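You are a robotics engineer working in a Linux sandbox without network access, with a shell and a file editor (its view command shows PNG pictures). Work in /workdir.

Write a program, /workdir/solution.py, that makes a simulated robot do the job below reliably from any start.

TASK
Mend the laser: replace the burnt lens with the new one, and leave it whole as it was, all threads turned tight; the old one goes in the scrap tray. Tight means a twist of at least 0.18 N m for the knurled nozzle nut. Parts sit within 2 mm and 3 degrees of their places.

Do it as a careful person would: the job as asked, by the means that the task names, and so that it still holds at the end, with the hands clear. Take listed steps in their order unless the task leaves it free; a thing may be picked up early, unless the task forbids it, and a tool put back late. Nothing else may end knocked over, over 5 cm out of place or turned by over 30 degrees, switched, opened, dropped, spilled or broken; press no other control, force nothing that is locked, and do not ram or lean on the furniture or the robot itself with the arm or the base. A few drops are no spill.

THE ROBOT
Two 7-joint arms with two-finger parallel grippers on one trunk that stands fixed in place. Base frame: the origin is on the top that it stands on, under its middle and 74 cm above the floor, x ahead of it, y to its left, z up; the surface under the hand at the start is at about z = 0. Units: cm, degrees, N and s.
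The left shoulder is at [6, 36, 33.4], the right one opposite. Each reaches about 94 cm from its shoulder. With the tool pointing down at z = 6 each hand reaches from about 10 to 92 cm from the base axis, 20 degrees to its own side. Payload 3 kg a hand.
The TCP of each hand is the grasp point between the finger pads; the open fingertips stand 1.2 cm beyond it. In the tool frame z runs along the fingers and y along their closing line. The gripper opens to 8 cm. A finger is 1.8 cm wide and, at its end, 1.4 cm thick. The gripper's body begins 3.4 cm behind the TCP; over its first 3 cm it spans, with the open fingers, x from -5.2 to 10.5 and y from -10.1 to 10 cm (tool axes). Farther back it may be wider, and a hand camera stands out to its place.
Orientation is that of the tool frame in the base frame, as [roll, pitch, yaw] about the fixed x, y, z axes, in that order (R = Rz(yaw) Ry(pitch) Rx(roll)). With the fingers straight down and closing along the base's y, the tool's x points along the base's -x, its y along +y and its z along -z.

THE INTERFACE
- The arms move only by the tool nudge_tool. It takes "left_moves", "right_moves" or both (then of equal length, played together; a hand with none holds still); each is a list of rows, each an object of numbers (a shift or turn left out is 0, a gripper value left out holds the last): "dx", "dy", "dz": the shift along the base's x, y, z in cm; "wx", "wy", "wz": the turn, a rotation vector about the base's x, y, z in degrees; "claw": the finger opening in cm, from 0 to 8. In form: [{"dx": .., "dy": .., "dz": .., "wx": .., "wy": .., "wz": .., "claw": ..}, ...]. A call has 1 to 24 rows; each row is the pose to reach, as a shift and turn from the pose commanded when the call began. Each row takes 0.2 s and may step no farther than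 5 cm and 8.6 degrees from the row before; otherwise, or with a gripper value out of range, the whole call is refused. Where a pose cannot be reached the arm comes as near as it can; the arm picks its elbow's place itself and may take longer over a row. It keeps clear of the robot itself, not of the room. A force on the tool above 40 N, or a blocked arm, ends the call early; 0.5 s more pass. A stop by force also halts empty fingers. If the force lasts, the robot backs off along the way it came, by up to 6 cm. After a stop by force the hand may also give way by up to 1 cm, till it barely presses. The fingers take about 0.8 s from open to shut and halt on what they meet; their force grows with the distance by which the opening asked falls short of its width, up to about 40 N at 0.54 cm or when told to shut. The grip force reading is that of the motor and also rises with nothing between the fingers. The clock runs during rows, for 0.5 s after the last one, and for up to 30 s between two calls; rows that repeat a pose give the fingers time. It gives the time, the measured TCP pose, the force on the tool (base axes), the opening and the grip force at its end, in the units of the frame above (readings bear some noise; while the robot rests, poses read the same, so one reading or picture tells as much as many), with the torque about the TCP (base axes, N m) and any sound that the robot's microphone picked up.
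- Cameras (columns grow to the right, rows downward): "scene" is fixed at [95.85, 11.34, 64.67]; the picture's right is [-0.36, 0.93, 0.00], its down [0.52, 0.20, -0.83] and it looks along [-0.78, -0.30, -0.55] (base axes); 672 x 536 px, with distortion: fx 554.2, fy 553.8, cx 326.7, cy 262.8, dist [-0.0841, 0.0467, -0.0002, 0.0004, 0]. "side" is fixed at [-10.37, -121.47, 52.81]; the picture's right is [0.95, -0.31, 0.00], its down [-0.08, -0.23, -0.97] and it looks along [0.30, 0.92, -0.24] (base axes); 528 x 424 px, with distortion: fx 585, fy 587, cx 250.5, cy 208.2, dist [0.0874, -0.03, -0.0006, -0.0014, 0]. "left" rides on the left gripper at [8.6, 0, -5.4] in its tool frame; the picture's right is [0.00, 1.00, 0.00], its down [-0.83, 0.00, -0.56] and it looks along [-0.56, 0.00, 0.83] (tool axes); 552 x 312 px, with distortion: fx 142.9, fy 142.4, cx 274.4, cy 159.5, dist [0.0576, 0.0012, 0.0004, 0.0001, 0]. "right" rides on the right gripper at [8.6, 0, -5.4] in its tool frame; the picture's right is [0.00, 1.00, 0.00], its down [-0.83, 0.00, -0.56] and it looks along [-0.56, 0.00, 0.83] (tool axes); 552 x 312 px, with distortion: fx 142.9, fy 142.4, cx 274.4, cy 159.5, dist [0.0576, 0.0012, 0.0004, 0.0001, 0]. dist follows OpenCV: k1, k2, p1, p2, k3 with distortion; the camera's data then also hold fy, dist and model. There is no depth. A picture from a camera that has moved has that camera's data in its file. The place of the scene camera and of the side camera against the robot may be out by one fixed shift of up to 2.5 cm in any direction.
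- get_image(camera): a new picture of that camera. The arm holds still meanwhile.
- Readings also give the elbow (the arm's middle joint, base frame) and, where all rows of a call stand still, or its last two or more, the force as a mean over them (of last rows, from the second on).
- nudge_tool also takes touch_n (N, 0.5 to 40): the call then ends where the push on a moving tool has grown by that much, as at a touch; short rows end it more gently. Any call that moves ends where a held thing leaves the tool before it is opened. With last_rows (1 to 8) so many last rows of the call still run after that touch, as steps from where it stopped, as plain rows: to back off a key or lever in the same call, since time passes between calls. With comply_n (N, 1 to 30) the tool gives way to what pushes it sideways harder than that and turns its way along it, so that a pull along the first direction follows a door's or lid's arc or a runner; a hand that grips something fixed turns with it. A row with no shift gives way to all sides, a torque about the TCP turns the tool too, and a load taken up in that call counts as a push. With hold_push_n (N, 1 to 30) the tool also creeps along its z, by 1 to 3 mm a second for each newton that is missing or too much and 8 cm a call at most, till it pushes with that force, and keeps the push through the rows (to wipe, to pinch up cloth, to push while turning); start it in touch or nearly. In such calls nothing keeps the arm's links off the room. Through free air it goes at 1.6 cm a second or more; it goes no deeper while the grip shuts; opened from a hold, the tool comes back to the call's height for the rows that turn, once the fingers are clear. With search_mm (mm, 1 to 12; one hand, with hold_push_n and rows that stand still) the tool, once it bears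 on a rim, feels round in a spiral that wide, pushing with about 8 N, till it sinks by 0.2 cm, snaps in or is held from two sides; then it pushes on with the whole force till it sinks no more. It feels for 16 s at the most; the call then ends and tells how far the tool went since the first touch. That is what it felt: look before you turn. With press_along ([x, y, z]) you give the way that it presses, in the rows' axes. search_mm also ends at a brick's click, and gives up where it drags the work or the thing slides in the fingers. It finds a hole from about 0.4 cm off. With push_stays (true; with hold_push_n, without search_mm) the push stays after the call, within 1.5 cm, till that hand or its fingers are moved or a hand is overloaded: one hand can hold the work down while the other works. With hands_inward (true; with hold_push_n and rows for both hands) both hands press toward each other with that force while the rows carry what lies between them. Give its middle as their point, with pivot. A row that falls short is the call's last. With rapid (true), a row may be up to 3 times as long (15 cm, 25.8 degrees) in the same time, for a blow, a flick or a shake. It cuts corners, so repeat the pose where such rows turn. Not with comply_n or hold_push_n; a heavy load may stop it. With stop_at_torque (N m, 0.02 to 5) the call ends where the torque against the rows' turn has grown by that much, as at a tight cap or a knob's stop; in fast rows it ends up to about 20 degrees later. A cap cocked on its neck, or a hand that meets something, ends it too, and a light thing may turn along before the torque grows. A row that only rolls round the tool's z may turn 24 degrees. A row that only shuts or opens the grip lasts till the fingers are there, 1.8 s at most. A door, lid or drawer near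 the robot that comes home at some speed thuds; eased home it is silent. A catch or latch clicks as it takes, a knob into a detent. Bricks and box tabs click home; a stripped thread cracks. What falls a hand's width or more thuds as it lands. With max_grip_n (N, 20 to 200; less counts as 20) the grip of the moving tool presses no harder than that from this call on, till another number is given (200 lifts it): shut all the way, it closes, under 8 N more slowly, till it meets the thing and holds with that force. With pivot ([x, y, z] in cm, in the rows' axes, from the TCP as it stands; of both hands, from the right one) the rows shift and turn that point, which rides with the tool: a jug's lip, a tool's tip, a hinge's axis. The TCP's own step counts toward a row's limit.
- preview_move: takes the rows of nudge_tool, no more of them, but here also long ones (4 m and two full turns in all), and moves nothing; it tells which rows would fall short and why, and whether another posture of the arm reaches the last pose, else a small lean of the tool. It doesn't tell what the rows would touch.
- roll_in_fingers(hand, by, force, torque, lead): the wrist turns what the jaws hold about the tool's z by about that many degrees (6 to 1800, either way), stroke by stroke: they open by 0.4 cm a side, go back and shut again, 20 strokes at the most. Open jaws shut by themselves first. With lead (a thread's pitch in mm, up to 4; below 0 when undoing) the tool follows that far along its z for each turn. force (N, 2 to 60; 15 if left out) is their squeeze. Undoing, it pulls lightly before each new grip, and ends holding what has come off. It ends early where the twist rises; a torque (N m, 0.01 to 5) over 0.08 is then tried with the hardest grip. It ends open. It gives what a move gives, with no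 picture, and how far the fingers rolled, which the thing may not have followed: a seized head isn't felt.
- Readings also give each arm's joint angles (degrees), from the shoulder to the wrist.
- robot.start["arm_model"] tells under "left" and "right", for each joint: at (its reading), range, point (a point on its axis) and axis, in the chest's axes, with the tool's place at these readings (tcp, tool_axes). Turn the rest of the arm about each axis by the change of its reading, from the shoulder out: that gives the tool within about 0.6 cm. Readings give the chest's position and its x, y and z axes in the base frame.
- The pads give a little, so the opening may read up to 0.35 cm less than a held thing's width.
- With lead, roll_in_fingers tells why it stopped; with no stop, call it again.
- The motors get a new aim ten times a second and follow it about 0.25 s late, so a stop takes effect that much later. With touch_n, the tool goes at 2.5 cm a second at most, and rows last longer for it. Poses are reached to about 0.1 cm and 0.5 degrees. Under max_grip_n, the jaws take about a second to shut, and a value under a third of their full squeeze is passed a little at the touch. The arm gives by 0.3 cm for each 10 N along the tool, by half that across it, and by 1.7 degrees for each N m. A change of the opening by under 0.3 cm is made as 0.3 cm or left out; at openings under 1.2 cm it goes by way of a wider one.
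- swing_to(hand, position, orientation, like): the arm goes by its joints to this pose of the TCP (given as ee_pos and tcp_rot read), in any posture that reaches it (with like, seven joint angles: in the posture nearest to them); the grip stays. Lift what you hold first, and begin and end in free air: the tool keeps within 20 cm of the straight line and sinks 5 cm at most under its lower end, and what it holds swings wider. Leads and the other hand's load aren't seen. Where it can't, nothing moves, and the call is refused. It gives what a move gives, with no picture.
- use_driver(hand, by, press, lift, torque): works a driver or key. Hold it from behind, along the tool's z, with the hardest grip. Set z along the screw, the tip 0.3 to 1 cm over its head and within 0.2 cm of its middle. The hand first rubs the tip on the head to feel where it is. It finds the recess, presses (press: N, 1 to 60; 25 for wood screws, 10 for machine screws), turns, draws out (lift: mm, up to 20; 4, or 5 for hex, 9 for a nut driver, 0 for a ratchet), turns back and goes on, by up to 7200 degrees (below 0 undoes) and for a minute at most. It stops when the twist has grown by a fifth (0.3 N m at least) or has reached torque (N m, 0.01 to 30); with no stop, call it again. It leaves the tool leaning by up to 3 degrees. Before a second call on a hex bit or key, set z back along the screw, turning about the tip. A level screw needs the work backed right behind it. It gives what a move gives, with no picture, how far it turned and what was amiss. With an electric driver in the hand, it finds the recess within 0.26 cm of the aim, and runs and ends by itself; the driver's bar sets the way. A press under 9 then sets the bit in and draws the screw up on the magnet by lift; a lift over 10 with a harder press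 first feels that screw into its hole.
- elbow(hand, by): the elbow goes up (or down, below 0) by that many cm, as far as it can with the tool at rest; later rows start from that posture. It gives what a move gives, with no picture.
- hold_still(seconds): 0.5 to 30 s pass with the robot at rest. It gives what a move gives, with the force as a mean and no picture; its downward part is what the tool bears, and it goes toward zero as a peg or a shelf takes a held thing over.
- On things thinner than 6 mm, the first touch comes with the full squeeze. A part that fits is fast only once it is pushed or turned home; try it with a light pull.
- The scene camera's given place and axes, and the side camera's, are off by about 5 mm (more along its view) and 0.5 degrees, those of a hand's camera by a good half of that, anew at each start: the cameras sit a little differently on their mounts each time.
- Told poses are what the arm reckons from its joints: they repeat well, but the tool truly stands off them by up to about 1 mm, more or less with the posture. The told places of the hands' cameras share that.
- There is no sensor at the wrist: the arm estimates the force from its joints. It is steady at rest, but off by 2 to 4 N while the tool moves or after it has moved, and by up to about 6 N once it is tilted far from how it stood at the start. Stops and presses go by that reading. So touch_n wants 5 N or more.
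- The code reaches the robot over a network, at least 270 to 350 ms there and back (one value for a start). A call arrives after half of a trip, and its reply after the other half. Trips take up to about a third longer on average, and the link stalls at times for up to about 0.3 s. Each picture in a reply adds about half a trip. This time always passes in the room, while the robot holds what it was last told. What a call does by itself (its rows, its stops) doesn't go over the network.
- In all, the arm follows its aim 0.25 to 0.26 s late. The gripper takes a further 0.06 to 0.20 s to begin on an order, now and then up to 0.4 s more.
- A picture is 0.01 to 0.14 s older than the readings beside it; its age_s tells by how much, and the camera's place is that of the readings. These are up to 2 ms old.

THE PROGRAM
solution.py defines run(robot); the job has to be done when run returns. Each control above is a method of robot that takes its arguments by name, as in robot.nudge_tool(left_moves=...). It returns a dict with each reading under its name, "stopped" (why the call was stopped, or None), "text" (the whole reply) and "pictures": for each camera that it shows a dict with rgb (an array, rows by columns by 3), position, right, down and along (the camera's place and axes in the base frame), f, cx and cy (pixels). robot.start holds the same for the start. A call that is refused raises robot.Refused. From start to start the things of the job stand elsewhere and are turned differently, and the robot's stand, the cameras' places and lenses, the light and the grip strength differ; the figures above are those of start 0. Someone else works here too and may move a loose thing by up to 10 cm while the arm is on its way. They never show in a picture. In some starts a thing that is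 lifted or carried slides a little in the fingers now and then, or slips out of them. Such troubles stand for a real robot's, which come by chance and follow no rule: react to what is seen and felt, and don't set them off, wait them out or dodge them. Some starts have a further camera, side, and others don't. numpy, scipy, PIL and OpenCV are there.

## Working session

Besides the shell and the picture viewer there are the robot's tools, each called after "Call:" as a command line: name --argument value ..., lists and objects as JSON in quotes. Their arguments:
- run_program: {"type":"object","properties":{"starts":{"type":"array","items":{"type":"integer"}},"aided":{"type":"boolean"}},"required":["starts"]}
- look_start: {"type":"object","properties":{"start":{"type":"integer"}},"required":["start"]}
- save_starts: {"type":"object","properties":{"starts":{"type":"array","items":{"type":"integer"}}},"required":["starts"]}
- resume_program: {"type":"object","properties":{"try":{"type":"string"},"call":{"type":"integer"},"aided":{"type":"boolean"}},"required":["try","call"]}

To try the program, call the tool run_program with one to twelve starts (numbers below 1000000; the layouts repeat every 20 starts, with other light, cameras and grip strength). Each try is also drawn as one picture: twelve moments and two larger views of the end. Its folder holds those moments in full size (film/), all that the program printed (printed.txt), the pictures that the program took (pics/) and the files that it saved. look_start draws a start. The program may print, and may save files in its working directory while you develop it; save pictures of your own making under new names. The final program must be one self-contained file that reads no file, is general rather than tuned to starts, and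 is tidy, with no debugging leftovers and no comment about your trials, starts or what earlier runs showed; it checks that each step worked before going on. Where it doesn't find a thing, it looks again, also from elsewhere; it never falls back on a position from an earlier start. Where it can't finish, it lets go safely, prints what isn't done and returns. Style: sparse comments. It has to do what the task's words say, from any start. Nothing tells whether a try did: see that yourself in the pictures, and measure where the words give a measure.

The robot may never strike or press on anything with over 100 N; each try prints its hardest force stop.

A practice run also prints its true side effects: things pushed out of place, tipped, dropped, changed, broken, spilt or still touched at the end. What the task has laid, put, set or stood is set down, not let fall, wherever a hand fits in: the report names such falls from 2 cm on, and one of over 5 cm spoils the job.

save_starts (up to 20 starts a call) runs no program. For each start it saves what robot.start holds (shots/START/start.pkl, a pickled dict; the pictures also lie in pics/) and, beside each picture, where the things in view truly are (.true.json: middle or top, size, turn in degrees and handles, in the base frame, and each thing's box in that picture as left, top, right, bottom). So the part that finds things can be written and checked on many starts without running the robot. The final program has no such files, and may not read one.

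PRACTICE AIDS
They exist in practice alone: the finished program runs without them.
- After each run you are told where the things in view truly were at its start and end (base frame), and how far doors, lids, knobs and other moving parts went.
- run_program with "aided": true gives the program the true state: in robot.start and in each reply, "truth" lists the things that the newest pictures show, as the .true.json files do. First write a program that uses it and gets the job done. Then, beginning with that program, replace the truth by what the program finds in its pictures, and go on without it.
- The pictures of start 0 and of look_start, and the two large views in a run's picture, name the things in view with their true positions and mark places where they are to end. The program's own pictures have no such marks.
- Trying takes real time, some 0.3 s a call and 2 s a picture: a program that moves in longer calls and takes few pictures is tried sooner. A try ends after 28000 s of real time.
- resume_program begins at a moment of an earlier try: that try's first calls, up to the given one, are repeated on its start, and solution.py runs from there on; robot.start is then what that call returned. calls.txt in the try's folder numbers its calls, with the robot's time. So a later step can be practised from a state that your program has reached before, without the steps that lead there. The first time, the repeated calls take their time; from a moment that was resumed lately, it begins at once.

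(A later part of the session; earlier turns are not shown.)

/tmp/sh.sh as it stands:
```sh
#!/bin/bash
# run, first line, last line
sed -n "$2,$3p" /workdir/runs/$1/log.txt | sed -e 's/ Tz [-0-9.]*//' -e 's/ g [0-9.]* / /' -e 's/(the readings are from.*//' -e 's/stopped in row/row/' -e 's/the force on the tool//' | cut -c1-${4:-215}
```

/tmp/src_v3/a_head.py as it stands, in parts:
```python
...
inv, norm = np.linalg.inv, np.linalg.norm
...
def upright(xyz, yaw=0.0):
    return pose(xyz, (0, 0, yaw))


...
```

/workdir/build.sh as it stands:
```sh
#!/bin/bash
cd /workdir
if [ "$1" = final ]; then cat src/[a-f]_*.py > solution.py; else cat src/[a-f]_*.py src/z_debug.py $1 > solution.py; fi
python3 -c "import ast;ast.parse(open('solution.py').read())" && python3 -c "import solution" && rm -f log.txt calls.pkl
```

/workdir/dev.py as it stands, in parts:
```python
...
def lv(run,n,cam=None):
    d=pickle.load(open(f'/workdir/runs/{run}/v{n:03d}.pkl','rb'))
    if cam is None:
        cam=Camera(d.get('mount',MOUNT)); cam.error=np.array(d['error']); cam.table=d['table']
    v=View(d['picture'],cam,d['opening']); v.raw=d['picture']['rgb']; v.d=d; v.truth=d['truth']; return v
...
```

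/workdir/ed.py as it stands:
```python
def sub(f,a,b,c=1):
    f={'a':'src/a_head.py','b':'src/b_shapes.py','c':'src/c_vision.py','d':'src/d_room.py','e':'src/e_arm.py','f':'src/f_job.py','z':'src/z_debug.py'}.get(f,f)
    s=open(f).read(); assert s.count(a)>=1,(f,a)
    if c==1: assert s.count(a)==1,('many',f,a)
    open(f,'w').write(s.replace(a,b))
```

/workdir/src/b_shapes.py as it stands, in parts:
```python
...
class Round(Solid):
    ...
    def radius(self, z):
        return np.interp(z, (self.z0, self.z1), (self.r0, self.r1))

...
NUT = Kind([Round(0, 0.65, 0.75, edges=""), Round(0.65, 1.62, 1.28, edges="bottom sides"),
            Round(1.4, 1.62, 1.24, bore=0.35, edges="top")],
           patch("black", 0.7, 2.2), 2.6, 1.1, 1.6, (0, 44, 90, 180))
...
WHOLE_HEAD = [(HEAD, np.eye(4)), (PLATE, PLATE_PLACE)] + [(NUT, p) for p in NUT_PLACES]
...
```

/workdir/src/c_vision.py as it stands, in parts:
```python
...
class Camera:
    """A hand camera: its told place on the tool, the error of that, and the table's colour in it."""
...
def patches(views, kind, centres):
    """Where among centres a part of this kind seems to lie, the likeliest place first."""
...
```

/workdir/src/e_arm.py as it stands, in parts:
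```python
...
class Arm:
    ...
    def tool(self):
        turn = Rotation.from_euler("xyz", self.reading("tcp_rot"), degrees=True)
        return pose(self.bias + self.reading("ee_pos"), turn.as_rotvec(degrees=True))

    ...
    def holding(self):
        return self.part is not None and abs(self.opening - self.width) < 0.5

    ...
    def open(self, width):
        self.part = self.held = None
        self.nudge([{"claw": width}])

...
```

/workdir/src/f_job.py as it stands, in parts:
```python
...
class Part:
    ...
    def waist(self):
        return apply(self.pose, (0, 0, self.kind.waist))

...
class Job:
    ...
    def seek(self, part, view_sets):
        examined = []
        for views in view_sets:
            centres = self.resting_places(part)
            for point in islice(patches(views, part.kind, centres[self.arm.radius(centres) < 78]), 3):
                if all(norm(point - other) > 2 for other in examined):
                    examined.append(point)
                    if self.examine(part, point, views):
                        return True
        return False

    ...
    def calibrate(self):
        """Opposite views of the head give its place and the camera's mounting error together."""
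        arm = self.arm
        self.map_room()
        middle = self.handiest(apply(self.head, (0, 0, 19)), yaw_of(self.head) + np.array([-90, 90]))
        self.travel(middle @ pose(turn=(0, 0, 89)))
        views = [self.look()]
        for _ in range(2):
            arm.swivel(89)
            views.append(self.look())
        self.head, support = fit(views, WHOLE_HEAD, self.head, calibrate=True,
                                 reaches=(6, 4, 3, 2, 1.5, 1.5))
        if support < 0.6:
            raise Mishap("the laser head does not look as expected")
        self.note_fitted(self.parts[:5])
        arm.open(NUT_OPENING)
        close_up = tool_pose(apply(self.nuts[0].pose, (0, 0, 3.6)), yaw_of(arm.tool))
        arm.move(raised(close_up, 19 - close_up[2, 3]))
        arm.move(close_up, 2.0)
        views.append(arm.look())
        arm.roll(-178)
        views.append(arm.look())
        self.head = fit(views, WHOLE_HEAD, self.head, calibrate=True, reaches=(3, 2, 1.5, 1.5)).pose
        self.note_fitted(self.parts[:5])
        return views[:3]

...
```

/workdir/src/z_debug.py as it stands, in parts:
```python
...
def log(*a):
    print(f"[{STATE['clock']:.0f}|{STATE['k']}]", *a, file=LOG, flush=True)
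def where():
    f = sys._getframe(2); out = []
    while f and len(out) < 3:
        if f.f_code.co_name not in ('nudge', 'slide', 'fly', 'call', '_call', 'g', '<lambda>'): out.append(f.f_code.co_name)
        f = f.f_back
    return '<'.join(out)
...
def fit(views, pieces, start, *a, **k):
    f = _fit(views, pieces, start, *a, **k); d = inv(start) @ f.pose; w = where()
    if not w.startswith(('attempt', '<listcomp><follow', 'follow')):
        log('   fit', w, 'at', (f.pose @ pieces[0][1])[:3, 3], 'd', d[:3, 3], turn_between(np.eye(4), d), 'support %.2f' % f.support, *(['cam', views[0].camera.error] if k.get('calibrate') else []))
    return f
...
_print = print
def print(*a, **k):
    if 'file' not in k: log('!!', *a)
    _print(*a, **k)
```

View /workdir/v/m.png

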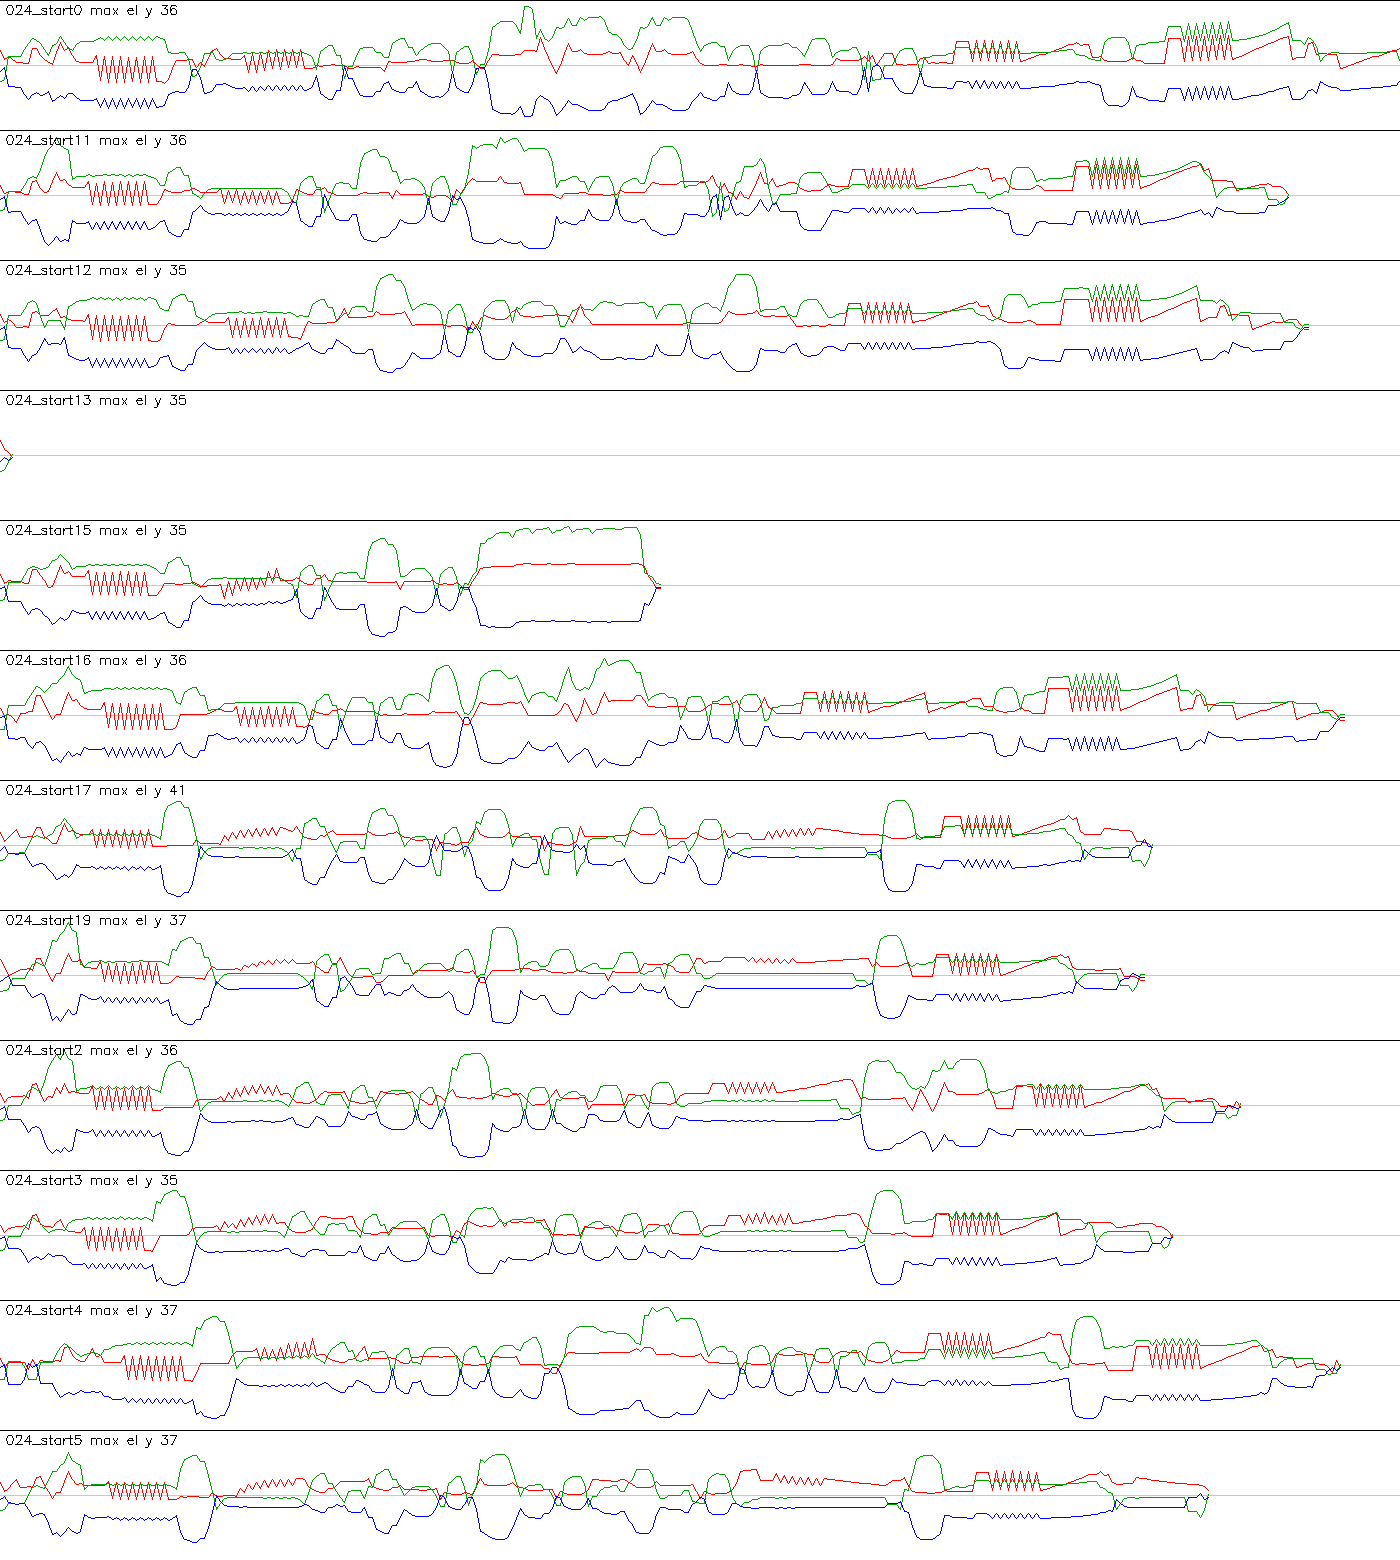

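```bash
cd /workdir && n=$(grep -n '|255\]' runs/024_start11/log.txt | head -1 | cut -d: -f1); /tmp/sh.sh 024_start11 $((n-3)) $((n+60)) 190 | grep -v 'straighten'; grep -h 'fit survey\|fit calibrate' runs/02[24]_*/log.txt | awk '{print $3, $0}' | sed 's/.*fit \([a-z]*\)<.*support \([0-9.]*\).*/\1 \2/' | tr '\n' ' '
```

```text
[530|252]    l lower<install<refit [31.23 -6.09 11.94] yaw -179.7 tilt 0.3 F [-1.5, 1.9, -1.2] w 3.17 q1,3,7 33 25 -112 el [16 25 62] row 19 (left hand):  changed by as much as was asked 
[531|253]    l open<install<refit [31.24 -6.1  11.95] yaw -179.7 tilt 0.3 F [-1.9, 1.7, 1.3] w 4.17 q1,3,7 33 25 -112 el [16 25 62]  
[534|254]    l move<install<refit [31.18 -6.03 18.26] yaw -179.7 tilt 0.3 F [-2.1, 1.5, -0.2] w 4.17 q1,3,7 31 28 -118 el [12 28 64]  
[534|255] look 29 look<install<refit lag [ 0.    0.01 -0.03]
[534|255]    fit is_seated<install<refit at [31.21 -6.09  9.02] d [ 0.1  -0.04  0.02] [-0.03 -0.37  0.28] support 0.98
[534|255] -> is_seated gas nozzle True [31.11 -6.06  9.  ] [([31.0, -6.0, 12.0], -90.0, 0)]
[534|255] == take nozzle nut
[534|256]    preview l [20.04  3.94  1.6 ] yaw -60 tilt 0 True
[534|256] -> plan_pick nozzle nut True cpu 0.7
[540|257]    l move<travel<pick_up [20.06  3.91 17.42] yaw -59.9 tilt 0.4 F [-3.7, -1.3, 0.2] w 4.17 q1,3,7 33 38 -9 el [-1 35 65]  
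[543|259]    l move<travel<pick_up [20.07  3.95  4.49] yaw -59.9 tilt 0.2 F [-2.9, 0.7, 1.0] w 4.17 q1,3,7 50 10 23 el [14 24 63]  
[543|260] look 30 look<follow<pick_up lag [ 0.    0.01 -0.01]
[543|260] -> follow nozzle nut False [20.04  3.94  0.  ] [([18.4, -2.9, 0.8], -29.0, 0), ([17.9, -9.9, 0.8], -9.0, 0)]
[543|260] == hunt nozzle nut
[543|261]    preview l [24.17 -5.5  31.  ] yaw -21 tilt 0 True
[547|262]    l move<travel<overviews [24.17 -5.47 30.97] yaw -21.3 tilt 0.0 F [-1.0, -0.2, 0.1] w 4.17 q1,3,7 42 23 39 el [ 3 35 66]  
[547|263] look 31 look<overviews<seek lag [ 0.01  0.01 -0.03]
[550|264]    l roll<swivel<overviews [24.17 -5.48 30.96] yaw 158.4 tilt 0.1 F [-1.3, 0.4, -0.1] w 4.17 q1,3,7 62 4 -136 el [ 5 36 66]  
[550|265] look 32 look<overviews<seek lag [ 0.03  0.01 -0.02]
[550|266]    preview l [69.25  6.75 29.1 ] yaw 170 tilt 0 True
[555|267]    l move<travel<close_views [38.56 -6.38 30.66] yaw -117.5 tilt 0.1 F [-1.2, 1.2, 0.0] w 4.17 q1,3,7 49 3 -65 el [11 30 65]  
[558|268]    l move<travel<close_views [54.06 -2.5  30.38] yaw -33.5 tilt 0.1 F [-2.3, 1.5, 0.9] w 4.17 q1,3,7 47 -9 4 el [17 26 62]  
[563|270]    l move<travel<close_views [69.23  6.69 30.09] yaw 50.1 tilt 0.3 F [-1.7, 1.2, 2.8] w 4.17 q1,3,7 30 -6 73 el [26 26 57]  
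[564|271]    l move<travel<close_views [69.26  6.83 29.17] yaw 50.1 tilt 0.4 F [-1.3, 1.2, 1.4] w 4.17 q1,3,7 30 -6 73 el [26 26 57]  
[566|273] look 33 look<close_views<examine lag [ 0.    0.01 -0.01]
[568|274]    l roll<swivel<close_views [69.35  6.75 29.21] yaw -70.2 tilt 0.6 F [-0.7, 0.0, 0.9] w 4.17 q1,3,7 6 24 -38 el [28 30 57]  
[568|275] look 34 look<close_views<examine lag [-0.02  0.03 -0.03]
[571|276]    l roll<swivel<close_views [69.36  6.77 29.23] yaw 169.6 tilt 0.5 F [-3.5, 1.1, 1.5] w 4.17 q1,3,7 -8 44 -152 el [30 34 55]  
[573|278] look 35 look<close_views<examine lag [-0.    0.01  0.01]
[573|278]    lying [64.67  7.67  1.1 ] -> [63.77  7.5   0.81] tilt 180 support 0.47
[573|278] -> examine nozzle nut False [20.04  3.94  0.  ] [([18.4, -2.9, 0.8], -29.0, 0), ([17.9, -9.9, 0.8], -9.0, 0)]
[573|279]    preview l [18.8 -2.9 12.6] yaw 123 tilt 0 True
[579|280]    l move<travel<close_views [42.87 -5.34 23.43] yaw -93.6 tilt 0.2 F [0.0, 1.4, 1.3] w 4.17 q1,3,7 28 21 -43 el [15 28 64]  
[583|281]    l move<travel<close_views [18.8  -2.9  17.59] yaw 2.9 tilt 0.1 F [-1.6, 1.4, -0.4] w 4.17 q1,3,7 40 34 69 el [ 4 31 66]  
[586|283]    l move<travel<close_views [18.82 -2.91 12.59] yaw 3.4 tilt 0.1 F [-2.8, 2.4, 1.2] w 4.17 q1,3,7 54 18 76 el [ 9 28 65]  
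[586|284] look 36 look<close_views<examine lag [-0.01 -0.02 -0.02]
[589|285]    l roll<swivel<close_views [18.81 -2.94 12.59] yaw -117.2 tilt 0.1 F [-1.5, 1.1, 1.0] w 4.17 q1,3,7 50 22 -44 el [ 9 28 65]  
[589|286] look 37 look<close_views<examine lag [-0.01  0.02 -0.04]
[592|287]    l roll<swivel<close_views [18.87 -2.86 12.6 ] yaw 123.0 tilt 0.1 F [-2.0, 1.8, 1.4] w 4.17 q1,3,7 47 25 -165 el [ 9 28 65]  
[592|288] look 38 look<close_views<examine lag [-0.01 -0.03  0.02]
[592|288]    lying [18.58 -2.92  1.1 ] -> [18.55 -2.93  0.81] tilt 0 support 0.87
[592|288] -> examine nozzle nut True [18.55 -2.93 -0.  ] [([18.4, -2.9, 0.8], -29.0, 0), ([17.9, -9.9, 0.8], -9.0, 0)]
[592|289]    preview l [18.55 -2.93  1.6 ] yaw -20 tilt 0 True
[592|289] -> plan_pick nozzle nut True cpu 0.7
[599|290]    l move<travel<pick_up [18.67 -2.92 12.51] yaw -128.3 tilt 0.1 F [-1.8, 0.3, 1.9] w 4.17 q1,3,7 47 24 -55 el [ 9 28 65]  
[603|291]    l move<travel<pick_up [18.6  -2.97 12.44] yaw -20.1 tilt 0.3 F [-2.9, 0.2, 2.3] w 4.17 q1,3,7 49 23 54 el [ 9 28 65]  
[604|292]    l move<travel<pick_up [18.53 -2.88  4.33] yaw -19.7 tilt 0.2 F [0.5, -0.8, 3.6] w 4.17 q1,3,7 54 14 68 el [15 21 61]  
[604|293] look 39 look<follow<pick_up lag [-0.01  0.01  0.03]
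[604|293] -> follow nozzle nut True [18.59 -2.95  0.  ] [([18.4, -2.9, 0.8], -29.0, 0), ([17.9, -9.9, 0.8], -9.0, 0)]
[607|294]    l move<descend_onto<pick_up [18.57 -2.98  2.21] yaw -19.7 tilt 0.2 F [-0.9, 0.3, 1.9] w 4.17 q1,3,7 57 10 70 el [15 19 60]  
[609|295]    l move<descend_onto<pick_up [18.61 -3.    1.59] yaw -20.2 tilt 0.3 F [-1.0, 0.1, 1.1] w 4.17 q1,3,7 60 7 71 el [15 18 59]  
[610|296]    l settle<descend_onto<pick_up [18.53 -2.89  1.58] yaw -19.7 tilt 0.5 F [-2.8, 0.0, 0.4] w 4.17 q1,3,7 58 8 71 el [15 18 59]  
[611|297]    l settle<descend_onto<pick_up [18.63 -2.92  1.6 ] yaw -20.2 tilt 0.2 F [-2.1, 1.3, 1.1] w 4.17 q1,3,7 58 9 70 el [15 18 59]  
[613|298]    l close<grip<pick_up [18.63 -2.91  1.59] yaw -20.2 tilt 0.2 F [-2.3, 1.4, 1.1] w 2.49 q1,3,7 58 9 70 el [15 18 59]  
[616|299]    l move<pick_up<take [18.63 -2.94  4.61] yaw -20.2 tilt 0.2 F [-1.5, 0.9, 0.1] w 2.49 q1,3,7 53 14 67 el [15 21 61]  
[617|300]    l move<travel<install [18.63 -2.95  8.57] yaw -20.1 tilt 0.3 F [-1.9, 1.4, 0.1] w 2.49 q1,3,7 48 22 60 el [12 25 63]  
[620|301]    l move<travel<install [31.15 -0.57 14.59] yaw -20.3 tilt 0.2 F [-0.6, 1.5, -1.4] w 2.49 q1,3,7 37 19 36 el [12 28 65]  
[621|302]    l roll<install<refit [31.12 -0.57 14.59] yaw 40.7 tilt 0.3 F [-0.1, 0.7, 1.2] w 2.49 q1,3,7 38 18 97 el [12 28 65]  
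[621|303] look 40 measure_grip<install<refit lag [-0.01  0.02 -0.01] true held [0.12 0.17 0.78] tilt 0
survey 0.74 calibrate 0.90 calibrate 0.87 survey 0.67 calibrate 0.92 calibrate 0.88 survey 0.63 calibrate 0.92 calibrate 0.87 survey 0.69 calibrate 0.93 calibrate 0.89 survey 0.53 calibrate 0.85 calibrate 0.79 survey 0.68 calibrate 0.91 calibrate 0.86 survey 0.67 calibrate 0.93 calibrate 0.89 survey 0.48 calibrate 0.90 calibrate 0.86 survey 0.56 calibrate 0.89 calibrate 0.84 survey 0.53 calibrate 0.92 calibrate 0.87 survey 0.76 calibrate 0.91 calibrate 0.87 survey 0.71 calibrate 0.85 calibrate 0.82 survey 0.74 calibrate 0.92 calibrate 0.88 survey 0.60 calibrate 0.94 calibrate 0.89 survey 0.54 calibrate 0.89 calibrate 0.84 survey 0.57 calibrate 0.91 calibrate 0.88 survey 0.54 calibrate 0.87 calibrate 0.80 survey 0.46 calibrate 0.89 calibrate 0.85 survey 0.85 calibrate 0.92 calibrate 0.88 survey 0.56 calibrate 0.93 calibrate 0.90 survey 0.56 calibrate 0.91 calibrate 0.86 survey 0.67 calibrate 0.93 calibrate 0.88 survey 0.63 calibrate 0.50 survey 0.41 calibrate 0.90 calibrate 0.85 survey 0.60 calibrate 0.92 calibrate 0.90 
```

```bash
cd /workdir && cat > /tmp/a8.py <<'E'
exec(open('/workdir/dev.py').read())
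from multiprocessing import Pool
S=[(6,4,3,2,1.5,1.5),(9,6,4,3,2,1.5,1.5),(6,6,4,4,3,3,2,1.5,1.5),(10,8,6,5,4,3,3,2,1.5,1.5)]
def one(run):
    rng=np.random.default_rng(1)
    d=lv(run,3).d; cam=Camera(d['mount']); cam.table=d['table']
    vs=[lv(run,n,cam) for n in (3,4,5)]
    out=run
    for reaches in S:
        r=[]; rng=np.random.default_rng(1)
        for k in range(8):
            cam.error=np.r_[rng.normal(0,0.2,3),rng.normal(0,0.3,3)]*(k>0)
            h=d['head']@upright(np.r_[rng.normal(0,0.25,2),0]*(k>0),rng.normal(0,1.5)*(k>0))
            r.append(fit(vs,WHOLE_HEAD,h,calibrate=True,reaches=reaches).support)
        out+=' | '+' '.join('%2d'%(100*x) for x in r)
    return out
runs=[os.path.basename(r) for r in sorted(glob.glob('/workdir/runs/024_*')) if not r.endswith('13')]
with Pool(4) as p: print('\n'.join(p.map(one,runs)))
E
time python3 /tmp/a8.py
```

```text
024_start0 | 92 92 50 92 92 53 92 92 | 92 92 92 92 92 92 92 92 | 92 92 92 92 92 92 92 92 | 92 92 92 92 92 92 92 92
024_start11 | 93 93 93 48 53 93 93 93 | 93 93 93 48 47 93 93 93 | 93 93 93 49 52 93 93 93 | 93 93 93 48 93 93 93 93
024_start12 | 88 88 44 88 88 89 88 89 | 88 89 88 88 89 88 88 89 | 88 88 89 88 89 88 88 88 | 88 88 89 88 88 88 89 88
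024_start15 | 86 86 86 47 47 86 86 50 | 86 86 86 46 86 86 86 86 | 86 86 86 46 47 86 86 50 | 86 86 86 46 86 86 86 86
024_start16 | 89 89 39 89 89 89 89 89 | 89 89 89 89 89 89 89 89 | 89 89 52 89 89 89 89 89 | 89 89 89 89 89 89 89 89
024_start17 | 92 92 91 92 92 92 92 92 | 91 92 92 92 92 91 91 92 | 92 92 92 91 91 92 92 92 | 92 92 92 92 92 91 92 92
024_start19 | 93 92 92 49 93 92 92 92 | 92 92 92 48 92 92 92 92 | 92 92 92 50 92 92 92 93 | 92 93 92 93 93 92 92 93
024_start2 | 90 90 90 43 57 90 90 90 | 90 90 90 90 90 90 90 90 | 90 90 90 90 90 90 90 90 | 90 90 90 90 90 90 90 90
024_start3 | 92 92 92 92 92 92 92 92 | 92 92 92 92 92 92 92 92 | 92 92 92 92 92 92 92 92 | 92 92 92 92 92 92 92 92
024_start4 | 50 49 90 49 50 90 47 49 | 90 90 90 49 50 90 90 90 | 90 90 90 48 49 90 90 50 | 90 90 90 48 90 90 90 90
024_start5 | 91 92 48 92 91 92 92 92 | 92 92 92 92 92 92 92 91 | 91 92 92 92 92 92 92 92 | 92 92 92 92 92 92 91 92
real	1m39.442s
user	3m15.863s
sys	0m0.309s
```

```bash
cd /workdir && cat > /tmp/p8.py <<'E'
exec(open('/workdir/ed.py').read())
sub('f','''        self.head, support = fit(views, WHOLE_HEAD, self.head, calibrate=True,
                                 reaches=(6, 4, 3, 2, 1.5, 1.5))
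        if support < 0.6:
''','''        self.head, support = fit(views, WHOLE_HEAD, self.head, calibrate=True,
                                 reaches=(10, 8, 6, 5, 4, 3, 3, 2, 1.5, 1.5))
        if support < 0.68:
            arm.camera.error = np.zeros(6)
''')
sub('f','''            for point in islice(patches(views, part.kind, centres[self.arm.radius(centres) < 78]), 3):
''','''            points = list(islice(patches(views, part.kind, centres[self.arm.radius(centres) < 78]), 4))
            if part.pose is not None:
                points.sort(key=lambda point: max(norm((point - part.waist())[:2]), 15))
            for point in points:
''')
E
python3 /tmp/p8.py; cat > x8.py <<'E'


_nudge = Arm.nudge
DROP = {'rng': None, 'n': 0, 'last': {}}
def nudge(self, rows, **options):
    if DROP['rng'] is None: DROP['rng'] = np.random.default_rng(int(abs(self.tool[0, 3] * 1e4 + self.tool[1, 3] * 1e6)) + 1)
    rng = DROP['rng']; w = where()
    if self.part and self.holding() and 'travel' in w and len(rows) > 3 and DROP['n'] < 5 and DROP['last'].get(id(self.part), 0) < 2:
        if rng.random() < (0.13 if self.part.kind is not NUT else 0.2):
            k = int(rng.integers(0, len(rows) - 2)); DROP['n'] += 1; DROP['last'][id(self.part)] = DROP['last'].get(id(self.part), 0) + 1
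            rows = rows[:k] + [{**r, 'claw': self.opening + 1.0} for r in rows[k:k + 3]]
            log('!! INJECT', self.part.name); _print('(dropped by the harness)')
    _nudge(self, rows, **options)
Arm.nudge = nudge
E
./build.sh x8.py
```

```text
(no output)
```

Call:
run_program --starts '[115,104,100,101,103,106,107,108,109,110,114,118]' --aided true

```text
start 115: the program ran to its end; ended at 1274 s after 682 calls; force stops 0; side effects: none; picture: runs/026_start115/film.png
truly, at the start (base frame, cm): lens middle [15.8, -24.2, 1.0], turned 79.0 degrees; pressure ring middle [31.0, -6.0, 8.1], turned -90.0 degrees; gas nozzle middle [31.0, -6.0, 12.0], turned -90.0 degrees; knurled nozzle nut middle [31.0, -0.5, 10.6], turned -90.0 degrees; knurled nozzle nut middle [31.0, -11.5, 10.6], turned -90.0 degrees; burnt lens middle [31.0, -6.0, 6.9], turned -90.0 degrees; scrap tray top [31.0, 24.0, 0.4], turned -90.0 degrees; leaflet middle [55.0, -4.5, 13.3], turned -85.0 degrees
truly, at the end (base frame, cm): lens middle [31.0, -6.0, 7.0], turned 99.0 degrees; pressure ring middle [32.1, 10.0, 0.9], turned -10.0 degrees; gas nozzle middle [32.2, -26.1, 3.0], turned -90.0 degrees; knurled nozzle nut middle [18.1, 2.0, 0.8], turned -9.0 degrees; knurled nozzle nut middle [18.2, -10.1, 0.8], turned -10.0 degrees; burnt lens middle [30.9, 23.4, 1.4], turned -43.0 degrees; scrap tray top [31.0, 24.9, 0.4], turned -90.0 degrees
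(dropped by the harness)
Trying again: the new lens slipped.
(dropped by the harness)
(dropped by the harness)
Trying again: the pressure ring slipped.
(dropped by the harness)
Trying again: the pressure ring slipped.
Stopped: the pressure ring could not be handled. Not done: fit the pressure ring; fit the gas nozzle; fit the nozzle nut; fit the nozzle nut; check the nuts

start 104: the program ran to its end; ended at 737 s after 361 calls; force stops 0; side effects: optic leaflet on the floor; picture: runs/026_start104/film.png
truly, at the start (base frame, cm): lens middle [4.7, -20.3, 1.0], turned 161.0 degrees; pressure ring middle [21.0, -11.0, 8.1], turned -90.0 degrees; gas nozzle middle [21.0, -11.0, 12.0], turned -90.0 degrees; knurled nozzle nut middle [21.0, -5.5, 10.6], turned -90.0 degrees; knurled nozzle nut middle [21.0, -16.5, 10.6], turned -90.0 degrees; burnt lens middle [21.0, -11.0, 6.9], turned -90.0 degrees; scrap tray top [21.0, 19.0, 0.4], turned -90.0 degrees; leaflet middle [52.7, 0.3, 13.3], turned -102.0 degrees
truly, at the end (base frame, cm): lens middle [4.7, -20.3, 1.0], turned 161.0 degrees; pressure ring middle [35.6, 12.6, 0.9], turned -50.0 degrees; gas nozzle middle [22.2, 4.1, 3.0], turned -10.0 degrees; knurled nozzle nut middle [32.2, 4.0, 0.8], turned 17.0 degrees; knurled nozzle nut middle [34.2, -26.0, 0.8], turned 14.0 degrees; burnt lens middle [35.5, 1.7, 1.0], turned -20.0 degrees; scrap tray top [21.0, 19.0, 0.4], turned -90.0 degrees
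(dropped by the harness)
Trying again: the pressure ring slipped.
(dropped by the harness)
Trying again: the burnt lens slipped.
Stopped: there is no clear way to the burnt lens. Not done: put the burnt lens in the scrap tray; fit the new lens; fit the pressure ring; fit the gas nozzle; fit the nozzle nut; fit the nozzle nut; check the nuts

start 100: the program ran to its end; ended at 836 s after 482 calls; force stops 0; side effects: none; picture: runs/026_start100/film.png
truly, at the start (base frame, cm): lens middle [15.6, -23.1, 1.0], turned -178.0 degrees; pressure ring middle [31.0, -11.0, 8.1], turned -90.0 degrees; gas nozzle middle [31.0, -11.0, 12.0], turned -90.0 degrees; knurled nozzle nut middle [31.0, -5.5, 10.6], turned -90.0 degrees; knurled nozzle nut middle [31.0, -16.5, 10.6], turned -90.0 degrees; burnt lens middle [31.0, -11.0, 6.9], turned -90.0 degrees; leaflet middle [62.3, -4.1, 13.3], turned -93.0 degrees; torch middle [68.0, 33.0, 2.2], turned -70.0 degrees; scrap tray middle [31.0, 19.0, 1.4], turned -90.0 degrees
truly, at the end (base frame, cm): lens middle [15.6, -23.1, 1.0], turned -178.0 degrees; pressure ring middle [31.0, -11.0, 8.1], turned -90.0 degrees; gas nozzle middle [31.0, -11.0, 12.0], turned -90.0 degrees; knurled nozzle nut middle [31.0, -5.5, 10.6], turned -90.0 degrees; knurled nozzle nut middle [17.9, 0.0, 0.8], turned -64.0 degrees; burnt lens middle [31.0, -11.0, 6.9], turned -90.0 degrees; scrap tray middle [31.0, 19.0, 1.4], turned -90.0 degrees
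Trying again: the nozzle nut slipped.
(dropped by the harness)
Trying again: the nozzle nut slipped.
Trying again: the nozzle nut slipped.
(dropped by the harness)
Trying again: the nozzle nut slipped.
Stopped: the nozzle nut could not be handled. Not done: take off the nozzle nut; take off the nozzle nut; take off the gas nozzle; take off the pressure ring; put the burnt lens in the scrap tray; fit the new lens; fit the pressure ring; fit the gas nozzle; fit the nozzle nut; fit the nozzle nut; check the nuts

start 101: the program ran to its end; ended at 1001 s after 498 calls; force stops 0; side effects: none; picture: runs/026_start101/film.png
truly, at the start (base frame, cm): lens middle [24.2, -30.3, 1.0], turned 108.0 degrees; pressure ring middle [26.0, -6.0, 8.1], turned -90.0 degrees; gas nozzle middle [26.0, -6.0, 12.0], turned -90.0 degrees; knurled nozzle nut middle [26.0, -0.5, 10.6], turned -90.0 degrees; knurled nozzle nut middle [26.0, -11.5, 10.6], turned -90.0 degrees; burnt lens middle [26.0, -6.0, 6.9], turned -90.0 degrees; scrap tray top [26.0, 24.0, 0.4], turned -90.0 degrees; leaflet middle [56.1, -13.8, 13.3], turned -74.0 degrees
truly, at the end (base frame, cm): lens middle [26.0, -6.0, 7.0], turned 107.0 degrees; pressure ring middle [26.0, -6.0, 8.2], turned 107.0 degrees; gas nozzle middle [35.1, 6.5, 1.7], turned -110.0 degrees; knurled nozzle nut middle [29.9, 9.8, 0.8], turned -85.0 degrees; knurled nozzle nut middle [35.9, -22.1, 0.8], turned -10.0 degrees; burnt lens middle [25.8, 24.1, 1.4], turned -44.0 degrees; scrap tray top [26.0, 24.0, 0.4], turned -90.0 degrees
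(dropped by the harness)
Trying again: the pressure ring slipped.
(dropped by the harness)
Trying again: the gas nozzle slipped.
Trying again: the left hand met something.
Trying again: the left hand met something.
Trying again: the left hand met something.
Trying again: the left hand met something.
Stopped: the left hand met something. Not done: fit the gas nozzle; fit the nozzle nut; fit the nozzle nut; check the nuts

start 103: the program ran to its end; ended at 988 s after 484 calls; force stops 0; side effects: none; picture: runs/026_start103/film.png
truly, at the start (base frame, cm): lens middle [14.4, -8.7, 1.0], turned 91.0 degrees; pressure ring middle [26.0, -6.0, 8.1], turned -90.0 degrees; gas nozzle middle [26.0, -6.0, 12.0], turned -90.0 degrees; knurled nozzle nut middle [26.0, -0.5, 10.6], turned -90.0 degrees; knurled nozzle nut middle [26.0, -11.5, 10.6], turned -90.0 degrees; burnt lens middle [26.0, -6.0, 6.9], turned -90.0 degrees; scrap tray top [26.0, 24.0, 0.4], turned -90.0 degrees; leaflet middle [55.4, -10.3, 13.3], turned -106.0 degrees; torch middle [63.0, 38.0, 2.2], turned -70.0 degrees
truly, at the end (base frame, cm): lens middle [26.0, -6.0, 6.9], turned 2.0 degrees; pressure ring middle [26.1, -5.9, 8.1], turned -93.0 degrees; gas nozzle middle [26.0, -6.0, 12.0], turned -90.0 degrees; knurled nozzle nut middle [26.0, -0.5, 10.6], turned 172.0 degrees; knurled nozzle nut middle [26.0, -11.5, 10.6], turned -21.0 degrees; burnt lens middle [26.0, 24.0, 1.4], turned -44.0 degrees; scrap tray top [26.0, 24.0, 0.4], turned -90.0 degrees
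(dropped by the harness)
Trying again: the nozzle nut slipped.
(dropped by the harness)
Trying again: the pressure ring slipped.
(dropped by the harness)
Trying again: the nozzle nut slipped.
(dropped by the harness)
Trying again: the nozzle nut slipped.
The lens is replaced and the head is whole and tight.

start 106: the program ran to its end; ended at 1417 s after 691 calls; force stops 2, the hardest at 49 N; side effects: optic leaflet on the floor; picture: runs/026_start106/film.png
truly, at the start (base frame, cm): lens middle [14.9, -9.1, 1.0], turned 19.0 degrees; pressure ring middle [31.0, -11.0, 8.1], turned -90.0 degrees; gas nozzle middle [31.0, -11.0, 12.0], turned -90.0 degrees; knurled nozzle nut middle [31.0, -5.5, 10.6], turned -90.0 degrees; knurled nozzle nut middle [31.0, -16.5, 10.6], turned -90.0 degrees; burnt lens middle [31.0, -11.0, 6.9], turned -90.0 degrees; scrap tray top [31.0, 19.0, 0.4], turned -90.0 degrees; leaflet middle [57.0, -10.6, 13.3], turned -97.0 degrees
truly, at the end (base frame, cm): lens middle [14.9, -9.1, 1.0], turned 19.0 degrees; pressure ring middle [30.9, -11.0, 8.2], turned -90.0 degrees; gas nozzle middle [45.2, -16.9, 2.6], turned -94.0 degrees; knurled nozzle nut middle [38.2, 3.9, 0.8], turned 10.0 degrees; knurled nozzle nut middle [20.2, 1.9, 0.8], turned -11.0 degrees; burnt lens middle [30.9, -11.0, 7.0], turned -90.0 degrees; scrap tray top [31.0, 19.0, 0.4], turned -90.0 degrees
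(dropped by the harness)
Trying again: the nozzle nut slipped.
(dropped by the harness)
Trying again: the gas nozzle slipped.
Trying again: the right hand met something.
Stopped: the gas nozzle is nowhere to be seen. Not done: take off the gas nozzle; take off the pressure ring; put the burnt lens in the scrap tray; fit the new lens; fit the pressure ring; fit the gas nozzle; fit the nozzle nut; fit the nozzle nut; check the nuts

start 107: the program ran to its end; ended at 1003 s after 493 calls; force stops 0; side effects: none; picture: runs/026_start107/film.png
truly, at the start (base frame, cm): lens middle [21.5, -19.0, 1.0], turned -141.0 degrees; pressure ring middle [31.0, -1.0, 8.1], turned -90.0 degrees; gas nozzle middle [31.0, -1.0, 12.0], turned -90.0 degrees; knurled nozzle nut middle [31.0, 4.5, 10.6], turned -90.0 degrees; knurled nozzle nut middle [31.0, -6.5, 10.6], turned -90.0 degrees; burnt lens middle [31.0, -1.0, 6.9], turned -90.0 degrees; scrap tray top [31.0, 29.0, 0.4], turned -90.0 degrees; leaflet middle [56.2, -1.1, 13.3], turned -81.0 degrees; scrap tray middle [31.0, 29.0, 1.4], turned -90.0 degrees
truly, at the end (base frame, cm): lens middle [31.0, -1.0, 6.9], turned -136.0 degrees; pressure ring middle [31.1, -1.0, 8.1], turned -90.0 degrees; gas nozzle middle [31.0, -1.0, 12.0], turned 90.0 degrees; knurled nozzle nut middle [31.0, 4.5, 10.6], turned 28.0 degrees; knurled nozzle nut middle [31.0, -6.5, 10.6], turned 87.0 degrees; burnt lens middle [31.2, 29.6, 1.4], turned -50.0 degrees; scrap tray top [31.0, 29.0, 0.4], turned -90.0 degrees
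(dropped by the harness)
Trying again: the nozzle nut slipped.
(dropped by the harness)
Trying again: the gas nozzle slipped.
(dropped by the harness)
Trying again: the pressure ring slipped.
(dropped by the harness)
Trying again: the pressure ring slipped.
Trying again: the pressure ring slipped.
(dropped by the harness)
Trying again: the new lens slipped.
The lens is replaced and the head is whole and tight.

start 108: the program ran to its end; ended at 1033 s after 579 calls; force stops 2, the hardest at 40 N; side effects: none; picture: runs/026_start108/film.png
truly, at the start (base frame, cm): lens middle [23.0, -11.5, 1.0], turned -13.0 degrees; pressure ring middle [31.0, 4.0, 8.1], turned -90.0 degrees; gas nozzle middle [31.0, 4.0, 12.0], turned -90.0 degrees; knurled nozzle nut middle [31.0, 9.5, 10.6], turned -90.0 degrees; knurled nozzle nut middle [31.0, -1.5, 10.6], turned -90.0 degrees; burnt lens middle [31.0, 4.0, 6.9], turned -90.0 degrees; scrap tray top [31.0, 34.0, 0.4], turned -90.0 degrees; leaflet middle [53.8, 4.0, 13.3], turned -84.0 degrees; scrap tray middle [31.0, 34.0, 1.4], turned -90.0 degrees; torch middle [68.0, 48.0, 2.2], turned -70.0 degrees
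truly, at the end (base frame, cm): lens middle [23.0, -11.5, 1.0], turned -13.0 degrees; pressure ring middle [31.0, 4.0, 8.1], turned -90.0 degrees; gas nozzle middle [31.0, 4.0, 12.0], turned -90.0 degrees; knurled nozzle nut middle [31.0, 9.5, 10.6], turned -90.0 degrees; knurled nozzle nut middle [33.9, -14.1, 0.8], turned 15.0 degrees; burnt lens middle [31.0, 4.0, 6.9], turned -90.0 degrees; scrap tray top [31.0, 34.0, 0.4], turned -90.0 degrees; leaflet middle [53.8, 4.0, 13.3], turned -84.0 degrees
(dropped by the harness)
Trying again: the nozzle nut slipped.
Stopped: the nozzle nut could not be handled. Not done: take off the nozzle nut; take off the nozzle nut; take off the gas nozzle; take off the pressure ring; put the burnt lens in the scrap tray; fit the new lens; fit the pressure ring; fit the gas nozzle; fit the nozzle nut; fit the nozzle nut; check the nuts

start 109: the program ran to its end; ended at 1115 s after 561 calls; force stops 4, the hardest at 40 N; side effects: none; picture: runs/026_start109/film.png
truly, at the start (base frame, cm): lens middle [35.2, -19.2, 1.0], turned -6.0 degrees; pressure ring middle [26.0, -6.0, 8.1], turned -90.0 degrees; gas nozzle middle [26.0, -6.0, 12.0], turned -90.0 degrees; knurled nozzle nut middle [26.0, -0.5, 10.6], turned -90.0 degrees; knurled nozzle nut middle [26.0, -11.5, 10.6], turned -90.0 degrees; burnt lens middle [26.0, -6.0, 6.9], turned -90.0 degrees; scrap tray top [26.0, 24.0, 0.4], turned -90.0 degrees; leaflet middle [53.1, 4.9, 13.3], turned -86.0 degrees; torch middle [63.0, 38.0, 2.2], turned -70.0 degrees
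truly, at the end (base frame, cm): lens middle [35.2, -19.2, 1.0], turned -6.0 degrees; pressure ring middle [26.0, -6.0, 8.1], turned -90.0 degrees; gas nozzle middle [26.0, -6.0, 12.0], turned -90.0 degrees; knurled nozzle nut middle [37.9, 12.1, 1.3], turned 2.0 degrees; knurled nozzle nut middle [31.9, -26.1, 0.8], turned -42.0 degrees; burnt lens middle [26.0, -6.0, 6.9], turned -90.0 degrees; scrap tray top [26.1, 25.6, 0.4], turned -85.0 degrees
(dropped by the harness)
Trying again: the nozzle nut slipped.
(dropped by the harness)
Trying again: the nozzle nut slipped.
Trying again: the fingers missed the nozzle nut.
Trying again: the fingers missed the nozzle nut.
Trying again: the fingers missed the nozzle nut.
Stopped: the nozzle nut could not be handled. Not done: take off the nozzle nut; take off the gas nozzle; take off the pressure ring; put the burnt lens in the scrap tray; fit the new lens; fit the pressure ring; fit the gas nozzle; fit the nozzle nut; fit the nozzle nut; check the nuts

start 110: the program ran to its end; ended at 858 s after 412 calls; force stops 0; side effects: none; picture: runs/026_start110/film.png
truly, at the start (base frame, cm): lens middle [29.7, -19.2, 1.0], turned 51.0 degrees; pressure ring middle [31.0, -1.0, 8.1], turned -90.0 degrees; gas nozzle middle [31.0, -1.0, 12.0], turned -90.0 degrees; knurled nozzle nut middle [31.0, 4.5, 10.6], turned -90.0 degrees; knurled nozzle nut middle [31.0, -6.5, 10.6], turned -90.0 degrees; burnt lens middle [31.0, -1.0, 6.9], turned -90.0 degrees; scrap tray top [31.0, 29.0, 0.4], turned -90.0 degrees; leaflet middle [62.7, -13.4, 13.3], turned -96.0 degrees; torch middle [68.0, 43.0, 2.2], turned -70.0 degrees
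truly, at the end (base frame, cm): lens middle [31.0, -1.0, 6.9], turned -159.0 degrees; pressure ring middle [31.1, -1.0, 8.1], turned -90.0 degrees; gas nozzle middle [31.0, -1.0, 12.0], turned -90.0 degrees; knurled nozzle nut middle [31.0, 4.5, 10.6], turned 16.0 degrees; knurled nozzle nut middle [31.0, -6.5, 10.6], turned -1.0 degrees; burnt lens middle [31.6, 29.8, 1.4], turned -135.0 degrees; scrap tray top [31.0, 29.0, 0.4], turned -90.0 degrees
(dropped by the harness)
Trying again: the nozzle nut slipped.
(dropped by the harness)
Trying again: the pressure ring slipped.
The lens is replaced and the head is whole and tight.

start 114: the program ran to its end; ended at 1580 s after 818 calls; force stops 0; side effects: none; picture: runs/026_start114/film.png
truly, at the start (base frame, cm): lens middle [27.1, -30.4, 1.0], turned 5.0 degrees; pressure ring middle [26.0, -6.0, 8.1], turned -90.0 degrees; gas nozzle middle [26.0, -6.0, 12.0], turned -90.0 degrees; knurled nozzle nut middle [26.0, -0.5, 10.6], turned -90.0 degrees; knurled nozzle nut middle [26.0, -11.5, 10.6], turned -90.0 degrees; burnt lens middle [26.0, -6.0, 6.9], turned -90.0 degrees; scrap tray top [26.0, 24.0, 0.4], turned -90.0 degrees; leaflet middle [52.9, -8.8, 13.3], turned -104.0 degrees; torch middle [63.0, 38.0, 2.2], turned -70.0 degrees; scrap tray middle [26.0, 24.0, 1.4], turned -90.0 degrees
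truly, at the end (base frame, cm): lens middle [26.0, -5.9, 6.9], turned 36.0 degrees; pressure ring middle [26.1, -5.9, 8.1], turned -90.0 degrees; gas nozzle middle [26.0, -6.0, 12.0], turned -90.0 degrees; knurled nozzle nut middle [26.0, -0.5, 10.6], turned 2.0 degrees; knurled nozzle nut middle [28.1, -28.1, 0.8], turned -115.0 degrees; burnt lens middle [26.1, 23.9, 1.4], turned -134.0 degrees; scrap tray top [26.0, 24.0, 0.4], turned -90.0 degrees
(dropped by the harness)
Trying again: the nozzle nut slipped.
(dropped by the harness)
Trying again: the burnt lens slipped.
(dropped by the harness)
Trying again: the pressure ring slipped.
(dropped by the harness)
Trying again: the nozzle nut slipped.
(dropped by the harness)
Trying again: the nozzle nut slipped.
Stopped: the nozzle nut could not be handled. Not done: fit the nozzle nut; check the nuts

start 118: the program ran to its end; ended at 493 s after 397 calls; force stops 0; side effects: none; picture: runs/026_start118/film.png
truly, at the start (base frame, cm): lens middle [22.0, -19.9, 1.0], turned 33.0 degrees; pressure ring middle [31.0, -11.0, 8.1], turned -90.0 degrees; gas nozzle middle [31.0, -11.0, 12.0], turned -90.0 degrees; knurled nozzle nut middle [31.0, -5.5, 10.6], turned -90.0 degrees; knurled nozzle nut middle [31.0, -16.5, 10.6], turned -90.0 degrees; burnt lens middle [31.0, -11.0, 6.9], turned -90.0 degrees; scrap tray top [31.0, 19.0, 0.4], turned -90.0 degrees; leaflet middle [61.2, -13.7, 13.3], turned -92.0 degrees
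truly, at the end (base frame, cm): lens middle [22.0, -19.9, 1.0], turned 33.0 degrees; pressure ring middle [31.0, -11.0, 8.1], turned -90.0 degrees; gas nozzle middle [31.0, -11.0, 12.0], turned -90.0 degrees; knurled nozzle nut middle [31.0, -5.5, 10.6], turned -90.0 degrees; knurled nozzle nut middle [19.8, 4.2, 0.8], turned 74.0 degrees; burnt lens middle [31.0, -11.0, 6.9], turned -90.0 degrees; scrap tray top [31.0, 19.0, 0.4], turned -90.0 degrees; scrap tray middle [31.0, 19.0, 1.4], turned -90.0 degrees; leaflet middle [61.2, -13.7, 13.3], turned -92.0 degrees
(dropped by the harness)
Trying again: the nozzle nut slipped.
Trying again: the left hand fell short.
Trying again: the nozzle nut slipped.
Trying again: the left hand fell short.
Trying again: the left hand fell short.
Trying again: the left hand fell short.
Stopped: the left hand fell short. Not done: take off the nozzle nut; take off the nozzle nut; take off the gas nozzle; take off the pressure ring; put the burnt lens in the scrap tray; fit the new lens; fit the pressure ring; fit the gas nozzle; fit the nozzle nut; fit the nozzle nut; check the nuts
```

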